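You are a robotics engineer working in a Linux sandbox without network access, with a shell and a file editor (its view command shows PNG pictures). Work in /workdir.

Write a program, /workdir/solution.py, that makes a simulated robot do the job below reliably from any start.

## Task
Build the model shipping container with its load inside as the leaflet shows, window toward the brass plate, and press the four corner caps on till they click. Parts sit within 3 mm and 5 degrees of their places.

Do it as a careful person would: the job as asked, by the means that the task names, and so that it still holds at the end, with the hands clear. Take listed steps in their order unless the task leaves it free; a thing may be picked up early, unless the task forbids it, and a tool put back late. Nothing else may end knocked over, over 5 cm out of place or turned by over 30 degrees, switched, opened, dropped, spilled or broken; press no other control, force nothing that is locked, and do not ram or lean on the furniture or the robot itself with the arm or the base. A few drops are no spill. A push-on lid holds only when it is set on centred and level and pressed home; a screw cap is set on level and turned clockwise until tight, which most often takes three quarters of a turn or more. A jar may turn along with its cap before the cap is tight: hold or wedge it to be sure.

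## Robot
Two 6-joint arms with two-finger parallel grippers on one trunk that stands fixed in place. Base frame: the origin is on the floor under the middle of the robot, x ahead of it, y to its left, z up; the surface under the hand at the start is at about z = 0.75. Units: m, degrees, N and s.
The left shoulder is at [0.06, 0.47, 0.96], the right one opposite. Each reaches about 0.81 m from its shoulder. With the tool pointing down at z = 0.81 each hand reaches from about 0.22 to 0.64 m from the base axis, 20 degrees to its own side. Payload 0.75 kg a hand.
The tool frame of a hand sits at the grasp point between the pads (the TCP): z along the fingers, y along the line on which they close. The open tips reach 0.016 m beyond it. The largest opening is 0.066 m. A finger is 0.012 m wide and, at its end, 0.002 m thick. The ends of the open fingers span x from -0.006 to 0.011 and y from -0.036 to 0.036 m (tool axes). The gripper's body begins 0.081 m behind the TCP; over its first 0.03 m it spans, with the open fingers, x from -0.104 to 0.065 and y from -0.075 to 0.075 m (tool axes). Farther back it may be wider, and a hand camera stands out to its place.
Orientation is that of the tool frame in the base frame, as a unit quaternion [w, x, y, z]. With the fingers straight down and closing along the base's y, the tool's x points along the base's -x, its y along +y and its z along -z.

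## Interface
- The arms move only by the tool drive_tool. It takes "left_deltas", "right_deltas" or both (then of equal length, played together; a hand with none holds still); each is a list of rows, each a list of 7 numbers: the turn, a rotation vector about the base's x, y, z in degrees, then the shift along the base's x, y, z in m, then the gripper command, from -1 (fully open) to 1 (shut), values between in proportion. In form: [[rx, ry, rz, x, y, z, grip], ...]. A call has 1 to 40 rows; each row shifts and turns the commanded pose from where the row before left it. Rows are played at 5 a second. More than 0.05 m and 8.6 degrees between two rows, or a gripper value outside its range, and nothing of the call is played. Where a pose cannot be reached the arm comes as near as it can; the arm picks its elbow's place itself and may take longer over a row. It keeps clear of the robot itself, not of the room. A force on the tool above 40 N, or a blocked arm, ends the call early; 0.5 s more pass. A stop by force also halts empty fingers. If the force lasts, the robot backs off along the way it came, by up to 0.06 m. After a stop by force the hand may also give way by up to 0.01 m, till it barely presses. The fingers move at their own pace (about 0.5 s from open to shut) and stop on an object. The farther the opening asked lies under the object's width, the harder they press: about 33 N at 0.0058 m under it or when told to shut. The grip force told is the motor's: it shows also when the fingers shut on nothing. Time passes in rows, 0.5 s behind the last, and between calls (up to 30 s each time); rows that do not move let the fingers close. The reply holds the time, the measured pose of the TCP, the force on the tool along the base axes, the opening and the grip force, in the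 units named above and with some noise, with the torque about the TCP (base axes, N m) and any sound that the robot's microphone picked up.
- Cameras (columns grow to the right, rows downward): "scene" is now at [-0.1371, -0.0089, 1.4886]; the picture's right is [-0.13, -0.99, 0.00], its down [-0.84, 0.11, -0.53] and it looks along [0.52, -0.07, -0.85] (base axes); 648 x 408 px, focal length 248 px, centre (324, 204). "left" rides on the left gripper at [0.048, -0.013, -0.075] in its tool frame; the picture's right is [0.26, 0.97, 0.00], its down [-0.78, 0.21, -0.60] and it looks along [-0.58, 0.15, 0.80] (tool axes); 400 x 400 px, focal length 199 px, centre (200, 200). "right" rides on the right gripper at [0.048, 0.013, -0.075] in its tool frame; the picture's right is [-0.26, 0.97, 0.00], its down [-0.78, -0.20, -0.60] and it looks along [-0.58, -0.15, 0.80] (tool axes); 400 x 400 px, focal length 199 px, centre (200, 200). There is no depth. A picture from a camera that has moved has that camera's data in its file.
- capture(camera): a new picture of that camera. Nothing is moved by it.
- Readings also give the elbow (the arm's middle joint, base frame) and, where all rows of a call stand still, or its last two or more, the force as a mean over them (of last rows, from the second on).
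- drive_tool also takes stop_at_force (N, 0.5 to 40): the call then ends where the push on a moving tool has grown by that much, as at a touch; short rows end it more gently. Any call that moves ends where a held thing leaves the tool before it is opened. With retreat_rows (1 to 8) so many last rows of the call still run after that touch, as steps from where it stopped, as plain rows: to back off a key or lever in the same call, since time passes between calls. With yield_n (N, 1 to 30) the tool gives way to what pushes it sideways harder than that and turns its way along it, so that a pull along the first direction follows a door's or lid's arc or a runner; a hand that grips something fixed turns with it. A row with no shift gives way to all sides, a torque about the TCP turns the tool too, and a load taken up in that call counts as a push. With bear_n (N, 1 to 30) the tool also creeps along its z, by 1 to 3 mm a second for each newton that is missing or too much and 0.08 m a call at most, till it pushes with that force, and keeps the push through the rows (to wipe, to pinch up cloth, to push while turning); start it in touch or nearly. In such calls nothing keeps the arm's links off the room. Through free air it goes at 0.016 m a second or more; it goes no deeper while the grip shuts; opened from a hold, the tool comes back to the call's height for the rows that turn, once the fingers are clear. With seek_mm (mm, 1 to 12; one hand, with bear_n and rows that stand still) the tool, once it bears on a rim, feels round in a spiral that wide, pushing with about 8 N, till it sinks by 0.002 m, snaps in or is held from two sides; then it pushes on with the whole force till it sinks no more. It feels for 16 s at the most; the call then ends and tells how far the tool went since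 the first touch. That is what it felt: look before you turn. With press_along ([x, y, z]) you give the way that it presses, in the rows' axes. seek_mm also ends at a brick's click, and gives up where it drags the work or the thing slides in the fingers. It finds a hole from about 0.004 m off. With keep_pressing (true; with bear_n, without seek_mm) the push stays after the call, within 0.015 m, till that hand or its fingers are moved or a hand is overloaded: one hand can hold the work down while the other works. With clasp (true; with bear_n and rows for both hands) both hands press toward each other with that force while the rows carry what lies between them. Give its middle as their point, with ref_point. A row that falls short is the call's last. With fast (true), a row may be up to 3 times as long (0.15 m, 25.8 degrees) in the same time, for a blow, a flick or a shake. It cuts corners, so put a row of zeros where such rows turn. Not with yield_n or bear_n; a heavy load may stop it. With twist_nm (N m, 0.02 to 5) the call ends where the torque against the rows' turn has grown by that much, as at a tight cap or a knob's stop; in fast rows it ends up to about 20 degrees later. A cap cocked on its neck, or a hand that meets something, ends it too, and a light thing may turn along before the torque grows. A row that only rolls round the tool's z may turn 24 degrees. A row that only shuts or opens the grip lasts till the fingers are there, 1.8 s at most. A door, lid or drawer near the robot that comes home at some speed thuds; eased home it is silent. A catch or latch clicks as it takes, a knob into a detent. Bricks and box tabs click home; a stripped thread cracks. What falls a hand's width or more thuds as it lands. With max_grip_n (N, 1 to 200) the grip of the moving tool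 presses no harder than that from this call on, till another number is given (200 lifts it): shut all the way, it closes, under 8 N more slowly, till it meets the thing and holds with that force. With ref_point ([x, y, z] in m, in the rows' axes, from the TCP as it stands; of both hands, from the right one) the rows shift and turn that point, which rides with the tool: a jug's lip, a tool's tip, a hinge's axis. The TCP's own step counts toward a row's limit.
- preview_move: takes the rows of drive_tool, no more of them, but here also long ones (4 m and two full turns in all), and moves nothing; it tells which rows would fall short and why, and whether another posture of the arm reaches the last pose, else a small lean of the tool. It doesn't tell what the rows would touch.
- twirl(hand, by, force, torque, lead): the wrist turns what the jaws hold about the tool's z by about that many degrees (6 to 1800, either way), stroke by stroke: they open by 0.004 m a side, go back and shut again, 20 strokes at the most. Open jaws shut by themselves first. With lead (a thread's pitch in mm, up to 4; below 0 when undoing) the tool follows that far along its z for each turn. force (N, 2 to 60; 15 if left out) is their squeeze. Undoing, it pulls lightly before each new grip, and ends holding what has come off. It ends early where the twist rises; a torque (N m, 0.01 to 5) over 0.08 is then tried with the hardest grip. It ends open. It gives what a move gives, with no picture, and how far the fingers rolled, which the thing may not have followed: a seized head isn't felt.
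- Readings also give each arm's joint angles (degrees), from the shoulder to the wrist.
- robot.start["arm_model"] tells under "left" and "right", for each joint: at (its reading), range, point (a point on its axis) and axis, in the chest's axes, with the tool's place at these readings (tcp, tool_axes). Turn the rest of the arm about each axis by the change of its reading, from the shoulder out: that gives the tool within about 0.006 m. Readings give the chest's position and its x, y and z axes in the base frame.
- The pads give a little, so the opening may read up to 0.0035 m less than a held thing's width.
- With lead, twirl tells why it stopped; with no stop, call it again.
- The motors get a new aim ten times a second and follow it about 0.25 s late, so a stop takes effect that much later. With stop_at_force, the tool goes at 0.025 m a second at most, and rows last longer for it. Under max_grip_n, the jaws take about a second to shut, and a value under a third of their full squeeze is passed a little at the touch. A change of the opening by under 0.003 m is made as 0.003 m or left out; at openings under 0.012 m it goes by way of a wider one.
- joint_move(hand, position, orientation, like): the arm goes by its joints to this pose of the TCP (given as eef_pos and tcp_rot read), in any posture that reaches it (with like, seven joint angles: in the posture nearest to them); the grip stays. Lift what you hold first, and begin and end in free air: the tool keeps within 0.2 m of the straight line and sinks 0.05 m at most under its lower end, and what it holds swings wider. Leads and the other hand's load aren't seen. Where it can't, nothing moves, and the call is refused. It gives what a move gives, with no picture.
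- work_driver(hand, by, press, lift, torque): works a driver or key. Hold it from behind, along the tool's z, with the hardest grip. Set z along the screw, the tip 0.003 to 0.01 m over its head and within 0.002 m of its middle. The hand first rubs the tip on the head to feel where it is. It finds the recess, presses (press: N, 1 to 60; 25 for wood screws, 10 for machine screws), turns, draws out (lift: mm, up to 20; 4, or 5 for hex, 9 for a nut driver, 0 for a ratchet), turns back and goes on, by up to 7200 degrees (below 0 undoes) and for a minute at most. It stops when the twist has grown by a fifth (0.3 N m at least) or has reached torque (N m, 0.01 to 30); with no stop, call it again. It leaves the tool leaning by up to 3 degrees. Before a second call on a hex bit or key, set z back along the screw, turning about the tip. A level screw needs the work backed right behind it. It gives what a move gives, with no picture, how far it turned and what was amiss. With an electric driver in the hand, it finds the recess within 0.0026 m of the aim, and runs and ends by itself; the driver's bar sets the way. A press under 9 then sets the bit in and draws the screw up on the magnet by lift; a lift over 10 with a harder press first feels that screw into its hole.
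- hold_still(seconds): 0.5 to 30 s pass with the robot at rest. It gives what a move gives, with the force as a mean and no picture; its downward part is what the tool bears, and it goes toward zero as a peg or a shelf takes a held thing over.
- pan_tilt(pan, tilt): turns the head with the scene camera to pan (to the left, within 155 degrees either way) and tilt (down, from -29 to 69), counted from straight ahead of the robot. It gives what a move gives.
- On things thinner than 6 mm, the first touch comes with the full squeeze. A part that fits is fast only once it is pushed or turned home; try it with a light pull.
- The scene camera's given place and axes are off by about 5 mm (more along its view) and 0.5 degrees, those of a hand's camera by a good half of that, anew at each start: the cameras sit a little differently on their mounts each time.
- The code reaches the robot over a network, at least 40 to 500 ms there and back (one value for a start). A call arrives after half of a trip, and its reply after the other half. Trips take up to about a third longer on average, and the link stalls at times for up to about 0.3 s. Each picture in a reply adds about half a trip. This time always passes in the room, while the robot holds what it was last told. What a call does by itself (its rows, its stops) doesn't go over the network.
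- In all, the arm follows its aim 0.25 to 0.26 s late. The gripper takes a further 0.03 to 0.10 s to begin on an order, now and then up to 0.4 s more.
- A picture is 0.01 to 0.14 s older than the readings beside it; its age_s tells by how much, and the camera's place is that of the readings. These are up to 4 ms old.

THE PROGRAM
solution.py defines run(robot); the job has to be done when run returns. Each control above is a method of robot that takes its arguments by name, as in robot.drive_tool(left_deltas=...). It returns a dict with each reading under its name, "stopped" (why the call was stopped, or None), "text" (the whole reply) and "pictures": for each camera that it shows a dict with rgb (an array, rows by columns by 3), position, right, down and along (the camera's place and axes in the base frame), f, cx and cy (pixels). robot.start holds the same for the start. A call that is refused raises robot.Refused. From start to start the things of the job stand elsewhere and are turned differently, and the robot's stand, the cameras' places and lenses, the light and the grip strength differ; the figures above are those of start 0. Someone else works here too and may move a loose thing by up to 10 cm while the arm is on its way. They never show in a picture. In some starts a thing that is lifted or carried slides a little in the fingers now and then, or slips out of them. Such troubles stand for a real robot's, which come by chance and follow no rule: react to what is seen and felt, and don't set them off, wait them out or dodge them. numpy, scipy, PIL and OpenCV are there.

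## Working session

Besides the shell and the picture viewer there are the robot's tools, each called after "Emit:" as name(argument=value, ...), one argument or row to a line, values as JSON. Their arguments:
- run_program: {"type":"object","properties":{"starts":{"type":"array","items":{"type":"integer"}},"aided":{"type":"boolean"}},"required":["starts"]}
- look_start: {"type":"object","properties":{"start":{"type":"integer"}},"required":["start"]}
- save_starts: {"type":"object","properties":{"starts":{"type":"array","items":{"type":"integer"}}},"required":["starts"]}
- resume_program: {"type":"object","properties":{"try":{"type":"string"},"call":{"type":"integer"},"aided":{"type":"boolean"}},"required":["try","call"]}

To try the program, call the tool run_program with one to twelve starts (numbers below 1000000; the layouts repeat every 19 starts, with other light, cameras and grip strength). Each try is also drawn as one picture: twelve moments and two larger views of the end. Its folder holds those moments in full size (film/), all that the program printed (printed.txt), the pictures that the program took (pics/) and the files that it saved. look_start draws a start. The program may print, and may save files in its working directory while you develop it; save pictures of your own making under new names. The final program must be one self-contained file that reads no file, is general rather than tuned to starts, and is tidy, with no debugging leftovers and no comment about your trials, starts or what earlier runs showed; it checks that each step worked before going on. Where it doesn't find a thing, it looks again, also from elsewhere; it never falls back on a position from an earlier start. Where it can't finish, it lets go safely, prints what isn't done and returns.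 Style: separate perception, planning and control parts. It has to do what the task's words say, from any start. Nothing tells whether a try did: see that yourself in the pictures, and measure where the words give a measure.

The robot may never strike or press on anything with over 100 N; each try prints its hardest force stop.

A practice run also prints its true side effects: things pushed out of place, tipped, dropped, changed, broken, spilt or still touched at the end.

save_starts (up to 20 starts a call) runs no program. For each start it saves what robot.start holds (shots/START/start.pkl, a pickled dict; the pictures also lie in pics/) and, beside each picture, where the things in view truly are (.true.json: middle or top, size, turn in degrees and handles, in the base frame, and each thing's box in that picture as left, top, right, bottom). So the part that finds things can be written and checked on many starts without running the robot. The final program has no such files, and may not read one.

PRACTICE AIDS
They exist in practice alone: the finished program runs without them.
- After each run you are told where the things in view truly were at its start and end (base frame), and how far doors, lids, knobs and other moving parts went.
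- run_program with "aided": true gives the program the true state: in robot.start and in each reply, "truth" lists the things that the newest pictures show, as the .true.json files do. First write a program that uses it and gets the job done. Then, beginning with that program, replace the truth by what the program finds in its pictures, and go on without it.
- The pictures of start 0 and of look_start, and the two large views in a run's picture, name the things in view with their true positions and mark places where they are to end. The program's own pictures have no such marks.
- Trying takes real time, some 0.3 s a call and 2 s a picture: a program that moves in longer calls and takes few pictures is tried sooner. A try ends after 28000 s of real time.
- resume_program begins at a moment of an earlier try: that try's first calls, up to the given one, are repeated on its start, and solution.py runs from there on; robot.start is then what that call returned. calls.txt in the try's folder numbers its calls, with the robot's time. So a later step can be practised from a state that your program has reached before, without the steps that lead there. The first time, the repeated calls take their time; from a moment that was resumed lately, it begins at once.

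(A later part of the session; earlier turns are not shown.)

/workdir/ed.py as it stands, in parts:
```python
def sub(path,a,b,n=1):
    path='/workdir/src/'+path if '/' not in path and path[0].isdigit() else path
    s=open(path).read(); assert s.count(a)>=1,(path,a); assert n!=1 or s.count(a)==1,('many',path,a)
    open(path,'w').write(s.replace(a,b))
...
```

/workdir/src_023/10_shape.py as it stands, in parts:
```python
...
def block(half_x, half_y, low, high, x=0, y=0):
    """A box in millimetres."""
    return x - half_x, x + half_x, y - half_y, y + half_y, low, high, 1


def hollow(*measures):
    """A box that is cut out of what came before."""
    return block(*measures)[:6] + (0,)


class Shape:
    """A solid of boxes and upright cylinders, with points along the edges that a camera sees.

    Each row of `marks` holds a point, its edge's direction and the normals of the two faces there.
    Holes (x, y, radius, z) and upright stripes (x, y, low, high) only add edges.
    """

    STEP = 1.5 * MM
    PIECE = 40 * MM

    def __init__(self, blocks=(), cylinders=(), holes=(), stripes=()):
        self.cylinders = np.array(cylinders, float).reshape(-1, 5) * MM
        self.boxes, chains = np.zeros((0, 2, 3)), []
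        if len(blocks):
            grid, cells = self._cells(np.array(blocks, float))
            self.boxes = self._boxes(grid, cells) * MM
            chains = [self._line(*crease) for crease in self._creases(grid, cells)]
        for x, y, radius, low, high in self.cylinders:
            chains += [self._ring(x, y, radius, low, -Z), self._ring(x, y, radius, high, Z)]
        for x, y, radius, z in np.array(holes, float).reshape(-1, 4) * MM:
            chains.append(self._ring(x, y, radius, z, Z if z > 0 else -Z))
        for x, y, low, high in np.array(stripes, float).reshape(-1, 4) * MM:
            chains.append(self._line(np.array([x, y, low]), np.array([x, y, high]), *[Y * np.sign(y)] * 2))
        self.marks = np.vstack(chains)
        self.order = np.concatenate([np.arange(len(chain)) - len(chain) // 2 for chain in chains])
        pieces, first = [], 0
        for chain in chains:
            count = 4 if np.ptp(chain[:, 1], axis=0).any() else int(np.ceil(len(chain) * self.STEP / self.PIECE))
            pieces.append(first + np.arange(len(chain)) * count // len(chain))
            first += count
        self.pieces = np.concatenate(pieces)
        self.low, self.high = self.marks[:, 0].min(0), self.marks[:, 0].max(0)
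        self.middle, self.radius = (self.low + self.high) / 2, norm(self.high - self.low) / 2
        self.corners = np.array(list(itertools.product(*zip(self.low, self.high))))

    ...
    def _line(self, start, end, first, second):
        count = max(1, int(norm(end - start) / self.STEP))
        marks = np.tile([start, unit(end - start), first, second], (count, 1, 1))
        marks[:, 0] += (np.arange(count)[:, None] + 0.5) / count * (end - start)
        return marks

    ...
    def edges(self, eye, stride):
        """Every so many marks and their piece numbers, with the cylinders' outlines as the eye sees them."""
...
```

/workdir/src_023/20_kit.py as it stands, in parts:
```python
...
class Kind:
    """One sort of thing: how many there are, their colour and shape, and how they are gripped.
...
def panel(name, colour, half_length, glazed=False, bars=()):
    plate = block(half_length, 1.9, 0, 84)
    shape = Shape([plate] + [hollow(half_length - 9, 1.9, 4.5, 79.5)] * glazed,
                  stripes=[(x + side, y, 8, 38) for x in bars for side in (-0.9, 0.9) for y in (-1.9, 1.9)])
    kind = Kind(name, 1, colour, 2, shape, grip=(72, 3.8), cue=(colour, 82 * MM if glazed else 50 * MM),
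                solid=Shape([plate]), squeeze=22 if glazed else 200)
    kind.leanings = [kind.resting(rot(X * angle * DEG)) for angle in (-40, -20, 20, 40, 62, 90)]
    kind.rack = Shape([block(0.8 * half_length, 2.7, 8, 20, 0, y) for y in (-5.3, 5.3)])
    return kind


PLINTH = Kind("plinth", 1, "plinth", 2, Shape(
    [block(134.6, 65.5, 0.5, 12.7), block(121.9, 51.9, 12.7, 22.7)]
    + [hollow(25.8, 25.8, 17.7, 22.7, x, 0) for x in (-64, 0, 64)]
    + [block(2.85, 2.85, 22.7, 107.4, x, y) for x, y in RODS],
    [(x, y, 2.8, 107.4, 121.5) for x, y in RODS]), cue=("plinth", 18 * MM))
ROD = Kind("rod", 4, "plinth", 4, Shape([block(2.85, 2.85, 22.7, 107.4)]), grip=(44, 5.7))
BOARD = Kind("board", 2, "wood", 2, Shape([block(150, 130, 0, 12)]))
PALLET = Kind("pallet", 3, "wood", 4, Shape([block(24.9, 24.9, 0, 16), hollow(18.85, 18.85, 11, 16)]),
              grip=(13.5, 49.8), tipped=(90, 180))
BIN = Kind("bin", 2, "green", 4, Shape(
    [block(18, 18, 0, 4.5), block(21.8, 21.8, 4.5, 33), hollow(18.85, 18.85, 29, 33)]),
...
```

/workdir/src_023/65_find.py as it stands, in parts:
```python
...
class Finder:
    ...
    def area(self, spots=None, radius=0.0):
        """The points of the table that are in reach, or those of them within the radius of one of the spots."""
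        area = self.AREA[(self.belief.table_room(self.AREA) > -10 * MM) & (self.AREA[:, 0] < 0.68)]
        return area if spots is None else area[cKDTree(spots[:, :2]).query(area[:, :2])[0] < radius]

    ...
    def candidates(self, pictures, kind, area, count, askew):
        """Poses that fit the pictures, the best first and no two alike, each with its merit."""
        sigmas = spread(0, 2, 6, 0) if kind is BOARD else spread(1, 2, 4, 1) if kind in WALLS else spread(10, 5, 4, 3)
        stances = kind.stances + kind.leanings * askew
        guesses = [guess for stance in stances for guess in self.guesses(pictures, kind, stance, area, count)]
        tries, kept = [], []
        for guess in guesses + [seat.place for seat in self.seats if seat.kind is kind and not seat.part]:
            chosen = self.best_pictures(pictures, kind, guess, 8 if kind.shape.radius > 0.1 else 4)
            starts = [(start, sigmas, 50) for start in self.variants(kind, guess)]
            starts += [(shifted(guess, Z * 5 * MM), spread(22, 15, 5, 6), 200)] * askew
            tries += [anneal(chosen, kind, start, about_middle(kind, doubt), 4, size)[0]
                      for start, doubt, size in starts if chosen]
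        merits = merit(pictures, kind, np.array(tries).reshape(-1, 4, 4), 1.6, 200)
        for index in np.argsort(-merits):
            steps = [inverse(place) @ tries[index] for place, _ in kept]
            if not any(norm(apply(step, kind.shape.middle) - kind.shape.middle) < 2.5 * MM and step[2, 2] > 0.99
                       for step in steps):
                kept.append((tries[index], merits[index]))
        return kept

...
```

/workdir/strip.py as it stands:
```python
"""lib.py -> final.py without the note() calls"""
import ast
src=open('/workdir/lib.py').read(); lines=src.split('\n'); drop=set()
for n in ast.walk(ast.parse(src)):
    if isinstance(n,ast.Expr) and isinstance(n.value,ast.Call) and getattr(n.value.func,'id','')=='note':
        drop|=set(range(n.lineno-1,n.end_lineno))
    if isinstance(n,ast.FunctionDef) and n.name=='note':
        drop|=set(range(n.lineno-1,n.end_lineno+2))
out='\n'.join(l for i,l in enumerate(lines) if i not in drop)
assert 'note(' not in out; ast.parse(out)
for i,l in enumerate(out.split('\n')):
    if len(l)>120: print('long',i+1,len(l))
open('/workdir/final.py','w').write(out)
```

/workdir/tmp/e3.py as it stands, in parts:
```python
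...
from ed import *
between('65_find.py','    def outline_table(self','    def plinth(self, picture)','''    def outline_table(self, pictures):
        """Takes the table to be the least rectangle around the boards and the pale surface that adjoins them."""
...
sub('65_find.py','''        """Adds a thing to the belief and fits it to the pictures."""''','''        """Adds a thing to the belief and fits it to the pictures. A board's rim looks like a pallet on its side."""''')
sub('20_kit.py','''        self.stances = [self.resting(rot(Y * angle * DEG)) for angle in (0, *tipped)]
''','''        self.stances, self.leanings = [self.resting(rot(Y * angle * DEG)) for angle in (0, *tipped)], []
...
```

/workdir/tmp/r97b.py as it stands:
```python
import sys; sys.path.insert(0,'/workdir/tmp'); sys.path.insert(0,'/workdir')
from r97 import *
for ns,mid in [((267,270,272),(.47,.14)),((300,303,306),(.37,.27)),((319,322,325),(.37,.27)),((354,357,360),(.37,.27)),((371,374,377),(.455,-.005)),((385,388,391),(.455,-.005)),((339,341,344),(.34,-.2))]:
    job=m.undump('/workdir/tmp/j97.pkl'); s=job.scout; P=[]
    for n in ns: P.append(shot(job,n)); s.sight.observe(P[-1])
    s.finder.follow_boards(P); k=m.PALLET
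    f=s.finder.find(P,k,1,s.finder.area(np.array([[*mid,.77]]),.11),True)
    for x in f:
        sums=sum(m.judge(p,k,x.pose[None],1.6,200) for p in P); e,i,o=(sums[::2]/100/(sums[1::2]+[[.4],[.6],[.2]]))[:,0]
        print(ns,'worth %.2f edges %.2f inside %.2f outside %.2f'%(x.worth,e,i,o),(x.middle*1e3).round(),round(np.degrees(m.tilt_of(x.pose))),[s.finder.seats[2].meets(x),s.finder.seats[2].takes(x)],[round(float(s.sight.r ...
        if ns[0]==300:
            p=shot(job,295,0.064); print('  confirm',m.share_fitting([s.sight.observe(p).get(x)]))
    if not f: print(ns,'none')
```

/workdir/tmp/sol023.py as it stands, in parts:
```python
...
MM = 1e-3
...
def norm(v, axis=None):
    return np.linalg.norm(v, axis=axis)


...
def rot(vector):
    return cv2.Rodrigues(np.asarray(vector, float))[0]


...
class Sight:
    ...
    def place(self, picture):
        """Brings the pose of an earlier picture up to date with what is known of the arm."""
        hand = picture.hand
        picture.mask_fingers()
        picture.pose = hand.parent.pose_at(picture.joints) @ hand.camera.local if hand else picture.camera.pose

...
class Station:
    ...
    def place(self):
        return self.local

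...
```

```bash
cd /workdir && cp solution.py tmp/sol023.py && (python3 tmp/k16.py pal > tmp/pal_old.txt 2>&1; cat tmp/pal_old.txt) && python3 - <<'E'
from ed import *
sub('10_shape.py','''    Holes (x, y, radius, z) and upright stripes (x, y, low, high) only add edges.''','''    Holes (x, y, radius, z) and lines on a face (start, end, the face's normal) only add edges.''')
sub('10_shape.py','holes=(), stripes=()):','holes=(), lines=()):')
sub('10_shape.py','''        for x, y, low, high in np.array(stripes, float).reshape(-1, 4) * MM:
            chains.append(self._line(np.array([x, y, low]), np.array([x, y, high]), *[Y * np.sign(y)] * 2))
''','''        for start, end, normal in np.array(lines, float).reshape(-1, 3, 3):
            chains.append(self._line(start * MM, end * MM, normal, normal))
''')
sub('20_kit.py','''    shape = Shape([plate] + [hollow(half_length - 9, 1.9, 4.5, 79.5)] * glazed,
                  stripes=[(x + side, y, 8, 38) for x in bars for side in (-0.9, 0.9) for y in (-1.9, 1.9)])
''','''    lines = [((x + side, y, 8), (x + side, y, 38), Y * np.sign(y))
             for x in bars for side in (-0.9, 0.9) for y in (-1.9, 1.9)]
    shape = Shape([plate] + [hollow(half_length - 9, 1.9, 4.5, 79.5)] * glazed, lines=lines)
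''')
sub('20_kit.py','''    return kind


PLINTH =''','''    return kind


def fork_slots():
    """The rims of the two dark slots in each side of a pallet."""
    rim = np.array([(-7.2, 24.9, 2.9), (7.2, 24.9, 2.9), (7.2, 24.9, 7.9), (-7.2, 24.9, 7.9)])
    sides = [rot(Z * quarter * np.pi / 2).round() for quarter in range(4)]
    return [(side @ (start + X * x), side @ (end + X * x), side @ Y)
            for side in sides for x in (-11.5, 11.5) for start, end in zip(rim, np.roll(rim, 1, 0))]


PLINTH =''')
sub('20_kit.py','''PALLET = Kind("pallet", 3, "wood", 4, Shape([block(24.9, 24.9, 0, 16), hollow(18.85, 18.85, 11, 16)]),
              grip=(13.5, 49.8), tipped=(90, 180))''','''PALLET = Kind("pallet", 3, "wood", 4, Shape(
    [block(24.9, 24.9, 0, 16), hollow(18.85, 18.85, 11, 16)], lines=fork_slots()),
    grip=(13.5, 49.8), tipped=(90, 180))''')
sub('65_find.py','''        tries, kept = [], []
        for guess in guesses + [seat.place for seat in self.seats if seat.kind is kind and not seat.part]:
''','''        guesses += [seat.place for seat in self.seats if seat.kind is kind and not seat.part
                    and (norm(area[:, :2] - seat.place[:2, 3], 1) < 20 * MM).any()]
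        tries, kept = [], []
        for guess in guesses:
''')
E
./build.sh dev; python3 tmp/k16.py pal; python3 tmp/r97b.py
```

```text
021_52_0137_pal 3 [0.35 0.48] [(np.float64(1.89), [347.4, 483.6, 766.9], np.float64(19.6))] 1s
021_57_0129_pal 3 [0.42 0.13] [(np.float64(1.8), [421.1, 125.3, 770.1], np.float64(179.8))] 1s
021_57_0135_pal 3 [0.36 0.11] [(np.float64(1.97), [344.4, 114.1, 767.3], np.float64(22.5))] 1s
021_57_0186_pal 3 [0.38 0.29] [(np.float64(1.83), [380.4, 288.8, 769.6], np.float64(0.0))] 1s
021_58_0168_pal 3 [ 0.45 -0.21] [(np.float64(1.88), [452.7, -212.4, 767.1], np.float64(16.9))] 1s
021_59_0142_pal 3 [0.36 0.47] [(np.float64(1.91), [360.9, 465.3, 767.4], np.float64(19.9))] 1s
021_62_0145_pal 3 [ 0.42 -0.37] [(np.float64(1.94), [418.6, -370.6, 769.6], np.float64(0.0))] 1s
022_64_0157_pal 3 [0.38 0.31] [(np.float64(1.77), [337.8, 337.4, 766.3], np.float64(21.8))] 1s
022_64_0168_pal 3 [0.38 0.31] [] 1s
022_64_0174_pal 3 [0.4  0.27] [(np.float64(1.23), [471.7, 279.2, 788.1], np.float64(89.7))] 1s
022_64_0180_pal 3 [0.47 0.28] [(np.float64(1.16), [374.3, 332.3, 770.2], np.float64(19.6))] 1s
022_64_0187_pal 5 [ 0.39 -0.02] [] 1s
peak MB 212.19140625
021_52_0137_pal 3 [0.35 0.48] [(np.float64(1.93), [347.4, 483.5, 766.8], np.float64(19.5))] 1s
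021_57_0129_pal 3 [0.42 0.13] [(np.float64(1.87), [421.1, 125.2, 770.2], np.float64(179.8))] 1s
021_57_0135_pal 3 [0.36 0.11] [(np.float64(1.94), [344.3, 114.3, 767.4], np.float64(22.3))] 1s
021_57_0186_pal 3 [0.38 0.29] [(np.float64(1.86), [380.4, 288.9, 769.6], np.float64(0.0))] 1s
021_58_0168_pal 3 [ 0.45 -0.21] [(np.float64(1.88), [452.7, -212.5, 767.2], np.float64(17.0))] 1s
021_59_0142_pal 3 [0.36 0.47] [(np.float64(1.92), [360.9, 465.3, 767.4], np.float64(19.9))] 1s
021_62_0145_pal 3 [ 0.42 -0.37] [(np.float64(1.93), [418.6, -370.5, 769.6], np.float64(0.0))] 1s
022_64_0157_pal 3 [0.38 0.31] [(np.float64(1.81), [337.8, 337.6, 766.4], np.float64(21.5))] 1s
022_64_0168_pal 3 [0.38 0.31] [] 1s
022_64_0174_pal 3 [0.4  0.27] [] 1s
022_64_0180_pal 3 [0.47 0.28] [] 1s
022_64_0187_pal 5 [ 0.39 -0.02] [(np.float64(1.4), [358.7, -14.1, 795.0], np.float64(139.8))] 1s
peak MB 188.6484375
(267, 270, 272) worth 1.92 edges 0.59 inside 0.90 outside 0.25 [476. 121. 758.] 180 [np.False_, np.False_] [0.97, 0.87, 0.77]
(300, 303, 306) worth 1.42 edges 0.49 inside 0.71 outside 0.64 [365. 275. 787.] 90 [np.False_, np.False_] [0.89, 0.64, 0.63]
  confirm (np.float64(0.6882307025892981), np.float64(174.0))
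(319, 322, 325) worth 1.25 edges 0.36 inside 0.87 outside 0.56 [341. 227. 773.] 157 [np.False_, np.False_] [0.09, 0.67, 0.19]
(354, 357, 360) worth 1.37 edges 0.44 inside 0.62 outside 0.72 [365. 275. 787.] 90 [np.False_, np.False_] [0.72, 0.82, 0.72]
(371, 374, 377) worth 1.47 edges 0.43 inside 0.89 outside 0.60 [390. -13. 787.] 173 [np.False_, np.False_] [0.68, 0.43, 0.44]
(385, 388, 391) worth 1.22 edges 0.26 inside 0.85 outside 0.53 [387.  10. 788.] 160 [np.False_, np.False_] [0.57, 0.53, 0.35]
(339, 341, 344) none
```

```bash
cd /workdir && ls && diff -r src src_023 | head -200; wc -l solution.py tmp/final024.py; cmp tmp/final024.py runs/024_start88/solution.py && echo same
```

```text
__pycache__
a1.py
a2.py
a3.py
a4.py
a5.py
a6.py
a7.py
b1.py
b2.py
b3.py
b4.py
build.sh
c1.py
c2.py
c3.py
c4.py
c5.py
c6.py
c7.py
c8.py
c9.py
cal.py
d1.py
d2.py
d3.py
d4.py
d5.py
d6.py
d7.py
d8.py
dev_tail.py
e20.py
e21.py
ed.py
explib.py
f1.py
f2.py
f3.py
f4.py
f5.py
f6.py
fin.py
final.py
fit0.py
fnd.py
g1.py
g2.py
g3.py
g4.py
lib.py
lint.py
mkworlds.py
off.py
pics
plot.py
pv.py
pw.py
r1.py
res.sh
rp.py
runs
sh.py
shots
sim.py
simbatch.sh
simdbg.py
solution.py
src
src_017
src_018
src_020
src_021
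src_022
src_023
start0
strip.py
sv.py
sv2.py
tmp
tools.py
tr.py
ts.py
diff -r src/10_shape.py src_023/10_shape.py
21c21
<     Holes (x, y, radius, z) and lines on a face (start, end, the face's normal) only add edges.
---
>     Holes (x, y, radius, z) and upright stripes (x, y, low, high) only add edges.
27c27
<     def __init__(self, blocks=(), cylinders=(), holes=(), lines=()):
---
>     def __init__(self, blocks=(), cylinders=(), holes=(), stripes=()):
38,39c38,39
<         for start, end, normal in np.array(lines, float).reshape(-1, 3, 3):
<             chains.append(self._line(start * MM, end * MM, normal, normal))
---
>         for x, y, low, high in np.array(stripes, float).reshape(-1, 4) * MM:
>             chains.append(self._line(np.array([x, y, low]), np.array([x, y, high]), *[Y * np.sign(y)] * 2))
diff -r src/20_kit.py src_023/20_kit.py
44,46c44,45
<     lines = [((x + side, y, 8), (x + side, y, 38), Y * np.sign(y))
<              for x in bars for side in (-0.9, 0.9) for y in (-1.9, 1.9)]
<     shape = Shape([plate] + [hollow(half_length - 9, 1.9, 4.5, 79.5)] * glazed, lines=lines)
---
>     shape = Shape([plate] + [hollow(half_length - 9, 1.9, 4.5, 79.5)] * glazed,
>                   stripes=[(x + side, y, 8, 38) for x in bars for side in (-0.9, 0.9) for y in (-1.9, 1.9)])
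54,61d52
< def fork_slots():
<     """The rims of the two dark slots in each side of a pallet."""
<     rim = np.array([(-7.2, 24.9, 2.9), (7.2, 24.9, 2.9), (7.2, 24.9, 7.9), (-7.2, 24.9, 7.9)])
<     sides = [rot(Z * quarter * np.pi / 2).round() for quarter in range(4)]
<     return [(side @ (start + X * x), side @ (end + X * x), side @ Y)
<             for side in sides for x in (-11.5, 11.5) for start, end in zip(rim, np.roll(rim, 1, 0))]
< 
< 
69,71c60,61
< PALLET = Kind("pallet", 3, "wood", 4, Shape(
<     [block(24.9, 24.9, 0, 16), hollow(18.85, 18.85, 11, 16)], lines=fork_slots()),
<     grip=(13.5, 49.8), tipped=(90, 180))
---
> PALLET = Kind("pallet", 3, "wood", 4, Shape([block(24.9, 24.9, 0, 16), hollow(18.85, 18.85, 11, 16)]),
>               grip=(13.5, 49.8), tipped=(90, 180))
diff -r src/65_find.py src_023/65_find.py
153,154d152
<         guesses += [seat.place for seat in self.seats if seat.kind is kind and not seat.part
<                     and (norm(area[:, :2] - seat.place[:2, 3], 1) < 20 * MM).any()]
156c154
<         for guess in guesses:
---
>         for guess in guesses + [seat.place for seat in self.seats if seat.kind is kind and not seat.part]:
  3325 solution.py
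  3140 tmp/final024.py
  6465 total
same
```

```bash
cd /workdir; cat build.sh
```

```text
#!/bin/bash
# build.sh        -> lib.py (for offline work);  build.sh dev -> solution.py with recorder;  build.sh final -> clean solution.py
cd /workdir; cat src/[0-9]*.py > lib.py
if [ "$1" = dev ]; then cat lib.py dev_tail.py > solution.py; fi
if [ "$1" = final ]; then python3 strip.py && cp final.py solution.py; fi
```

```bash
cd /workdir && cp tmp/final024.py solution.py && cat src/65_find.py
```

```text
# ======================================================================================
# Perception: finding the things
# ======================================================================================

def flat_poses(spots, yaws):
    """Level poses at each of the spots with each of the yaws."""
    poses = np.tile(np.eye(4), (len(spots), len(yaws), 1, 1))
    poses[:, :, :3, :3], poses[:, :, :3, 3] = about(2, np.asarray(yaws, float)), np.asarray(spots)[:, None]
    return poses.reshape(-1, 4, 4)


def ground(belief, points, skip=None):
    """The height of what lies under each point: the table, a board, the plinth or a broad part."""
    heights = np.full(len(points), TABLE)
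    for thing in belief.things:
        if thing.kind in (BOARD, PLINTH, PALLET, BIN, ROOF) and thing is not skip and thing.pose[2, 2] > 0.995:
            local = apply(inverse(thing.pose), points)[:, :2]
            for low, high in [] if isinstance(thing.parent, Hand) else thing.solid.boxes:
                if (high - low)[:2].max() > 10 * MM:
                    under = ((local >= low[:2]) & (local <= high[:2])).all(1)
                    heights = np.maximum(heights, under * (thing.pose[2, 3] + high[2]))
    return heights


def overlap(kind, place, other):
    """Which share of a thing at that place would lie inside the other thing."""
    distances = other.solid.distance(apply(inverse(other.pose) @ place, kind.bulk))
    return np.mean(distances < (other.kind in PARTS) * 1.5 * MM)


class Finder:
    """Searches whole pictures for things that are not yet known."""

    AREA = np.mgrid[0.16:0.72:0.005, -0.7:0.66:0.005, TABLE:TABLE + 1].reshape(3, -1).T
    FAINT = 1.1

    def __init__(self, sight):
        self.sight, self.belief, self.seats = sight, sight.belief, []

    def area(self, spots=None, radius=0.0):
        """The points of the table that are in reach, or those of them within the radius of one of the spots."""
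        area = self.AREA[(self.belief.table_room(self.AREA) > -10 * MM) & (self.AREA[:, 0] < 0.68)]
        return area if spots is None else area[cKDTree(spots[:, :2]).query(area[:, :2])[0] < radius]

    def votes(self, pictures, colour, points, radius):
        """How much the pictures show that colour at each point, where no known thing explains it."""
        total, weights = np.zeros(len(points)), np.full(len(points), 0.3)
        for picture in pictures:
            shown = np.flatnonzero(picture.covers(points, 0))
            values, seen = picture.lookup(picture.colour(colour), points[shown])
            weight = seen / norm(points[shown] - picture.pose[:3, 3], 1)
            for alike, share in (True, 0), (False, values / 100):
                claimed = np.zeros_like(picture.free)
                for thing in self.belief.things:
                    if thing.kind in PARTS and alike == (thing.kind.colour == colour) and picture.covers(
                            thing.middle[None], radius)[0]:
                        outline = cv2.convexHull(np.int32(picture.project(apply(thing.pose, thing.shape.corners))))
                        cv2.fillConvexPoly(claimed, outline.clip(-9000, 9000), 1)
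                weight = weight * np.where(picture.lookup(claimed, points[shown])[0], share, 1)
            total[shown] += weight * values / 100
            weights[shown] += weight
        return total / weights

    def outline_table(self, pictures):
        """Takes the table to be the least rectangle around the things on it and the pale surface that adjoins them."""
        rows = len(np.unique(self.AREA[:, 0]))
        pale = np.uint8(self.votes(pictures, "table", self.AREA, 0) > 0.55).reshape(rows, -1)
        distances = np.min([thing.solid.distance(apply(inverse(thing.pose), self.AREA))
                            for thing in self.belief.things], 0).reshape(rows, -1)
        surface = cv2.morphologyEx(pale, cv2.MORPH_OPEN, np.ones((3, 3))) | (distances < 5 * MM)
        labels = cv2.connectedComponents(surface | (distances < 20 * MM))[1]
        patch = self.AREA[np.flatnonzero(surface & np.isin(labels, labels[distances < 5 * MM])), :2]
        self.belief.table_sides = ConvexHull(cv2.boxPoints(cv2.minAreaRect(np.float32(patch)))).equations

    def plinth(self, picture):
        """The likeliest pose of the plinth in a picture, but for a half turn."""
        spots = np.mgrid[0.26:0.7:0.008, -0.34:0.29:0.008, TABLE:TABLE + 1].reshape(3, -1).T
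        poses, blur = flat_poses(spots, np.arange(0, 180, 6) * DEG), 6 if picture.hand else 2.5
        merits, tries = merit([picture], PLINTH, poses, blur), []
        for _ in range(4):
            start = poses[merits.argmax()]
            tries.append(anneal([picture], PLINTH, start, np.diag(spread(0, 3, 5, 0)), blur, 100))
            merits[norm(poses[:, :3, 3] - start[:3, 3], 1) < 15 * MM] = -1
        note("plinth", *[np.r_[worth, place[:2, 3], yaw_of(place) / DEG] for place, worth in tries])
        return max(tries, key=lambda item: item[1])[0]

    def wood_middle(self, scene, centre, side):
        """The middle of the wood that shows on one side of the centre."""
        ahead, aside, _ = (self.AREA - centre).T
        points = self.AREA[(np.abs(ahead) < 0.2) & (0.08 < aside * side) & (aside * side < 0.5)]
        weights = self.votes([scene], "wood", points, 0) ** 2 + 1e-3
        return weights @ points / weights.sum()

    def hints(self, scene, kind, count):
        """A few spots, well apart, where a picture of the whole table shows the colour of that kind."""
        spots, found = self.area(), []
        spots[:, 2] = ground(self.belief, spots) + min(kind.width, kind.height) / 2
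        votes = self.votes([scene], kind.colour, spots, kind.shape.radius)
        while len(found) < count and votes.max() > 0.3:
            found.append(spots[votes.argmax()])
            votes[norm(spots - found[-1], 1) < 80 * MM] = 0
        return np.reshape(found, (-1, 3))

    def guesses(self, pictures, kind, stance, area, count):
        """The likeliest poses in that stance within the area, well apart from each other."""
        radius, found = kind.shape.radius, []
        spots = np.c_[area[:, :2], ground(self.belief, area)]
        if kind in WALLS:
            spots[:, 2] = RACK_FLOOR if stance[2, 2] == 1 else (spots[:, 2] + TABLE) / 2
        elif kind is BOARD:
            spots[:, 2] = TABLE
        votes = self.votes(pictures, kind.cue[0], spots + apply(stance, Z * kind.cue[1]), radius)
        period = 2 * np.pi / kind.folds if kind.folds else 1e-3
        period = period if stance[2, 2] ** 2 > 0.5 else np.pi if kind.reversible or kind is CAP else 2 * np.pi
        yaws = np.linspace(0, period, int(period * min(radius, 0.12) / (7 * MM)) + 1, endpoint=False)
        likely = (votes > np.clip(0.7 * votes.max(initial=0), 0.05, 0.45)) | (kind is BOARD)
        poses = flat_poses(spots[likely], yaws) @ stance
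        merits = merit(pictures, kind, poses, 6 if kind is BOARD else 2.5)
        middles = poses[:, :3] @ np.r_[kind.shape.middle, 1]
        while len(found) < count and merits.max(initial=0) > 0.2:
            best = merits.argmax()
            clash = any(overlap(kind, poses[best], other) > 0.3 for other in self.belief.things)
            found += [] if clash else [poses[best]]
            merits[norm(middles - middles[best], 1) < (8 * MM if clash else min(0.6 * radius, 20 * MM))] = 0
        return found

    def variants(self, kind, place):
        """The pose, the other ways in which a cap may lie there, and one that leans on a board's edge if it is near."""
        middle = apply(place, kind.shape.middle)
        yaws = np.arange(4 if kind is CAP and place[2, 2] < 0.7 else 1) * np.pi / 4
        frames = [flat_pose(*middle, yaw) for yaw in yaws]
        for board in self.belief.all(BOARD):
            local = apply(inverse(board.pose), middle)[:2]
            beyond = np.abs(local) - BOARD.shape.high[:2]
            if -8 * MM < beyond.max() < kind.shape.radius < 50 * MM:
                outward = board.pose[:3, beyond.argmax()] * np.sign(local[beyond.argmax()])
                lifted = np.r_[middle[:2], TABLE + 8 * MM + kind.height / 2]
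                frames.append(pose(lifted, rot(np.cross(Z, outward) * 21 * DEG)))
        return [frame @ shifted(place, -middle) for frame in frames]

    def best_pictures(self, pictures, kind, place, count):
        points = apply(place, kind.sketches[60][0][:, 0])
        worth = [picture.shows(points).sum() / norm(place[:3, 3] - picture.pose[:3, 3]) for picture in pictures]
        return [pictures[index] for index in np.argsort(worth)[::-1][:count] if worth[index] > 0]

    def candidates(self, pictures, kind, area, count, askew):
        """Poses that fit the pictures, the best first and no two alike, each with its merit."""
        sigmas = spread(0, 2, 6, 0) if kind is BOARD else spread(1, 2, 4, 1) if kind in WALLS else spread(10, 5, 4, 3)
        stances = kind.stances + kind.leanings * askew
        guesses = [guess for stance in stances for guess in self.guesses(pictures, kind, stance, area, count)]
        guesses += [seat.place for seat in self.seats if seat.kind is kind and not seat.part
                    and (norm(area[:, :2] - seat.place[:2, 3], 1) < 20 * MM).any()]
        tries, kept = [], []
        for guess in guesses:
            chosen = self.best_pictures(pictures, kind, guess, 8 if kind.shape.radius > 0.1 else 4)
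            starts = [(start, sigmas, 50) for start in self.variants(kind, guess)]
            starts += [(shifted(guess, Z * 5 * MM), spread(22, 15, 5, 6), 200)] * askew
            tries += [anneal(chosen, kind, start, about_middle(kind, doubt), 4, size)[0]
                      for start, doubt, size in starts if chosen]
        merits = merit(pictures, kind, np.array(tries).reshape(-1, 4, 4), 1.6, 200)
        for index in np.argsort(-merits):
            steps = [inverse(place) @ tries[index] for place, _ in kept]
            if not any(norm(apply(step, kind.shape.middle) - kind.shape.middle) < 2.5 * MM and step[2, 2] > 0.99
                       for step in steps):
                kept.append((tries[index], merits[index]))
        return kept

    def enter(self, pictures, kind, place, score):
        """Adds a thing to the belief and fits it to the pictures. A board's rim looks like a pallet on its side."""
        thing = self.belief.add(kind, place, spread(0.03, 1, 3, 0.3) if kind is BOARD else spread(2, 2, 1.5, 1.5))
        like_a_rim = kind is PALLET and abs(place[2, 2]) < 0.7
        thing.worth = score + self.sight.refine(thing, self.best_pictures(pictures, kind, place, 6)) - 0.15 * like_a_rim
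        return thing

    def find(self, pictures, kind, wanted, area, askew=False):
        """Adds up to so many things of that kind to the belief, and gives them; if askew, at any tilt."""
        for picture in pictures:
            self.sight.place(picture)
        rated, found, saved = [], [], self.belief.save()
        for place, score in self.candidates(pictures, kind, area, wanted + (9 if kind is BOARD else 3), askew):
            if len(rated) < 2 * wanted + 4 and self.is_free(kind, place):
                thing = self.enter(pictures, kind, place, score)
                rated.append((thing.worth - 0.08 * (abs(place[2, 2]) < 0.7 or place[2, 2] < 0), place, score))
                self.belief.restore(saved)
        for worth, place, score in sorted(rated, key=lambda item: -item[0]):
            if len(found) < wanted and worth > self.FAINT * (kind is not BOARD) and self.is_free(kind, place):
                found.append(self.enter(pictures, kind, place, score))
                self.settle(found[-1], pictures)
                note("found", kind.name, score, found[-1].worth - score, found[-1].middle, tilt_of(found[-1].pose) / DEG)
        return found

    def follow_boards(self, pictures):
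        """Fits the boards anew, as they lie loose."""
        for picture in pictures:
            self.sight.place(picture)
        for board in self.belief.all(BOARD) if pictures else []:
            self.sight.reconsider(board, pictures, board.pose, (spread(0, 2, 10, 0), spread(0.03, 0.5, 1.5, 0.3)), 0.03)

    def is_free(self, kind, place):
        return all(overlap(kind, place, other) < 0.3 for other in self.belief.things)

    def settle(self, thing, pictures):
        """Tells a thing's top from its bottom, and uses that one which is nearly level must rest flat."""
        kind, upended = thing.kind, pose(Z * thing.kind.height, rot(Y * np.pi))
        if kind is BOARD:
            return
        if thing.pose[2, 2] < 0 if kind.reversible else kind is CAP and self.hole_on_top(thing, pictures):
            self.belief.reframe(thing, upended)
        if not kind.folds and abs(thing.pose[2, 2]) < 0.7:
            self.belief.reframe(thing, turn(Z * np.arctan2(-thing.pose[2, 1], -thing.pose[2, 0])))
        floor = RACK_FLOOR if kind in WALLS else ground(self.belief, thing.middle[None], thing)[0]
        flat = shifted(kind.resting(levelled(thing.pose)), np.r_[thing.middle[:2], floor])
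        turned, risen = norm(twist_between(thing.pose, flat)[:3]), abs((thing.pose - flat)[2, 3])
        if turned < (12 if kind is CAP else 6) * DEG and risen < 4 * MM:
            self.belief.pin(thing, flat, spread(1.5 if kind in WALLS else 0.1, 1000, 1000, 0.3))

    @staticmethod
    def hole_on_top(cap, pictures):
        """Whether the dark spot of a cap's hole shows on the end that is taken for its top."""
        evidence = 0
        ring = np.array([rot(Z * angle)[:, 0] for angle in np.arange(6) * np.pi / 3])
        for picture in pictures:
            eye = apply(inverse(cap.pose), picture.pose[:3, 3])
            sign, end = (1, CAP.height * Z) if eye[2] > 0 else (-1, 0 * Z)
            points = apply(cap.pose, end + np.vstack([0 * Z, ring * MM, ring * 5.5 * MM]))
            reds, seen = picture.lookup(picture.smooth()[..., 0], points)
            if seen.all() and picture.hand:
                evidence += sign * (0.75 - reds[:7].min() / np.median(reds[7:])) * (eye[2] / (eye @ eye)) ** 4
        return evidence > 0

    @staticmethod
    def brass_side(plinth, picture):
        """How strongly a picture says that the brass plate is on the plinth's +y side rather than its -y side."""
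        evidence = 0
        for side in -1, 1:
            face = np.array([(x, 66 * side, 6.6) for x in (-30, -15, 0, 15, 30, -115, -100, -85, 85, 100, 115)]) * MM
            sight = apply(inverse(plinth.pose), picture.pose[:3, 3]) - face[2]
            tints, seen = picture.lookup(picture.tints(), apply(plinth.pose, face))
            pixels = 12 * MM * picture.focal * side * sight[1] / (sight @ sight)
            if pixels > 1.5 and seen[:5].sum() > 2 and seen[5:].sum() > 2:
                yellow = tints[:, 0] - tints[:, 1]
                contrast = np.median(yellow[:5][seen[:5] > 0]) - np.median(yellow[5:][seen[5:] > 0])
                evidence += side * np.clip(contrast - 0.3, -0.3, 0.6) * min(pixels, 5)
        return evidence
```

```bash
cd /workdir && wc -l src/*.py && cat tmp/k16.py && cat tmp/r97b.py && cat tmp/pal_old.txt | head -80
```

```text
   128 src/00_head.py
   167 src/10_shape.py
    92 src/20_kit.py
    95 src/30_arm.py
   243 src/40_belief.py
   227 src/50_picture.py
   112 src/55_search.py
   158 src/60_sight.py
   246 src/65_find.py
   172 src/70_space.py
   233 src/75_grasp.py
   210 src/78_slide.py
   230 src/80_move.py
   340 src/85_scout.py
   367 src/90_fit.py
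   160 src/95_job.py
  3180 total
import sys; sys.path.insert(0,'/workdir')
from rp import *
import glob,time
m=load('/workdir/solution.py')
for f in sorted(sum([glob.glob('tmp/ins/*'+a+'*') for a in sys.argv[1:]],[])):
    job,pictures,kind,area=m.undump(f); b=job.belief; t0=time.time(); area=area[area[:,0]<0.68]
    found=job.scout.finder.find(pictures,kind,1,area,True)
    print(f[8:-4],len(pictures),area.mean(0)[:2],[(round(x.worth,2),(x.middle*1e3).round(1).tolist(),round(np.degrees(m.tilt_of(x.pose)),1)) for x in found],'%.0fs'%(time.time()-t0),flush=True)
import resource; print('peak MB', resource.getrusage(resource.RUSAGE_SELF).ru_maxrss/1024)
import sys; sys.path.insert(0,'/workdir/tmp'); sys.path.insert(0,'/workdir')
from r97 import *
for ns,mid in [((267,270,272),(.47,.14)),((300,303,306),(.37,.27)),((319,322,325),(.37,.27)),((354,357,360),(.37,.27)),((371,374,377),(.455,-.005)),((385,388,391),(.455,-.005)),((339,341,344),(.34,-.2))]:
    job=m.undump('/workdir/tmp/j97.pkl'); s=job.scout; P=[]
    for n in ns: P.append(shot(job,n)); s.sight.observe(P[-1])
    s.finder.follow_boards(P); k=m.PALLET
    f=s.finder.find(P,k,1,s.finder.area(np.array([[*mid,.77]]),.11),True)
    for x in f:
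        sums=sum(m.judge(p,k,x.pose[None],1.6,200) for p in P); e,i,o=(sums[::2]/100/(sums[1::2]+[[.4],[.6],[.2]]))[:,0]
        print(ns,'worth %.2f edges %.2f inside %.2f outside %.2f'%(x.worth,e,i,o),(x.middle*1e3).round(),round(np.degrees(m.tilt_of(x.pose))),[s.finder.seats[2].meets(x),s.finder.seats[2].takes(x)],[round(float(s.sight.refine(x,[p])),2) for p in P],flush=True)
        if ns[0]==300:
            p=shot(job,295,0.064); print('  confirm',m.share_fitting([s.sight.observe(p).get(x)]))
    if not f: print(ns,'none')
021_52_0137_pal 3 [0.35 0.48] [(np.float64(1.89), [347.4, 483.6, 766.9], np.float64(19.6))] 1s
021_57_0129_pal 3 [0.42 0.13] [(np.float64(1.8), [421.1, 125.3, 770.1], np.float64(179.8))] 1s
021_57_0135_pal 3 [0.36 0.11] [(np.float64(1.97), [344.4, 114.1, 767.3], np.float64(22.5))] 1s
021_57_0186_pal 3 [0.38 0.29] [(np.float64(1.83), [380.4, 288.8, 769.6], np.float64(0.0))] 1s
021_58_0168_pal 3 [ 0.45 -0.21] [(np.float64(1.88), [452.7, -212.4, 767.1], np.float64(16.9))] 1s
021_59_0142_pal 3 [0.36 0.47] [(np.float64(1.91), [360.9, 465.3, 767.4], np.float64(19.9))] 1s
021_62_0145_pal 3 [ 0.42 -0.37] [(np.float64(1.94), [418.6, -370.6, 769.6], np.float64(0.0))] 1s
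022_64_0157_pal 3 [0.38 0.31] [(np.float64(1.77), [337.8, 337.4, 766.3], np.float64(21.8))] 1s
022_64_0168_pal 3 [0.38 0.31] [] 1s
022_64_0174_pal 3 [0.4  0.27] [(np.float64(1.23), [471.7, 279.2, 788.1], np.float64(89.7))] 1s
022_64_0180_pal 3 [0.47 0.28] [(np.float64(1.16), [374.3, 332.3, 770.2], np.float64(19.6))] 1s
022_64_0187_pal 5 [ 0.39 -0.02] [] 1s
peak MB 212.19140625
```

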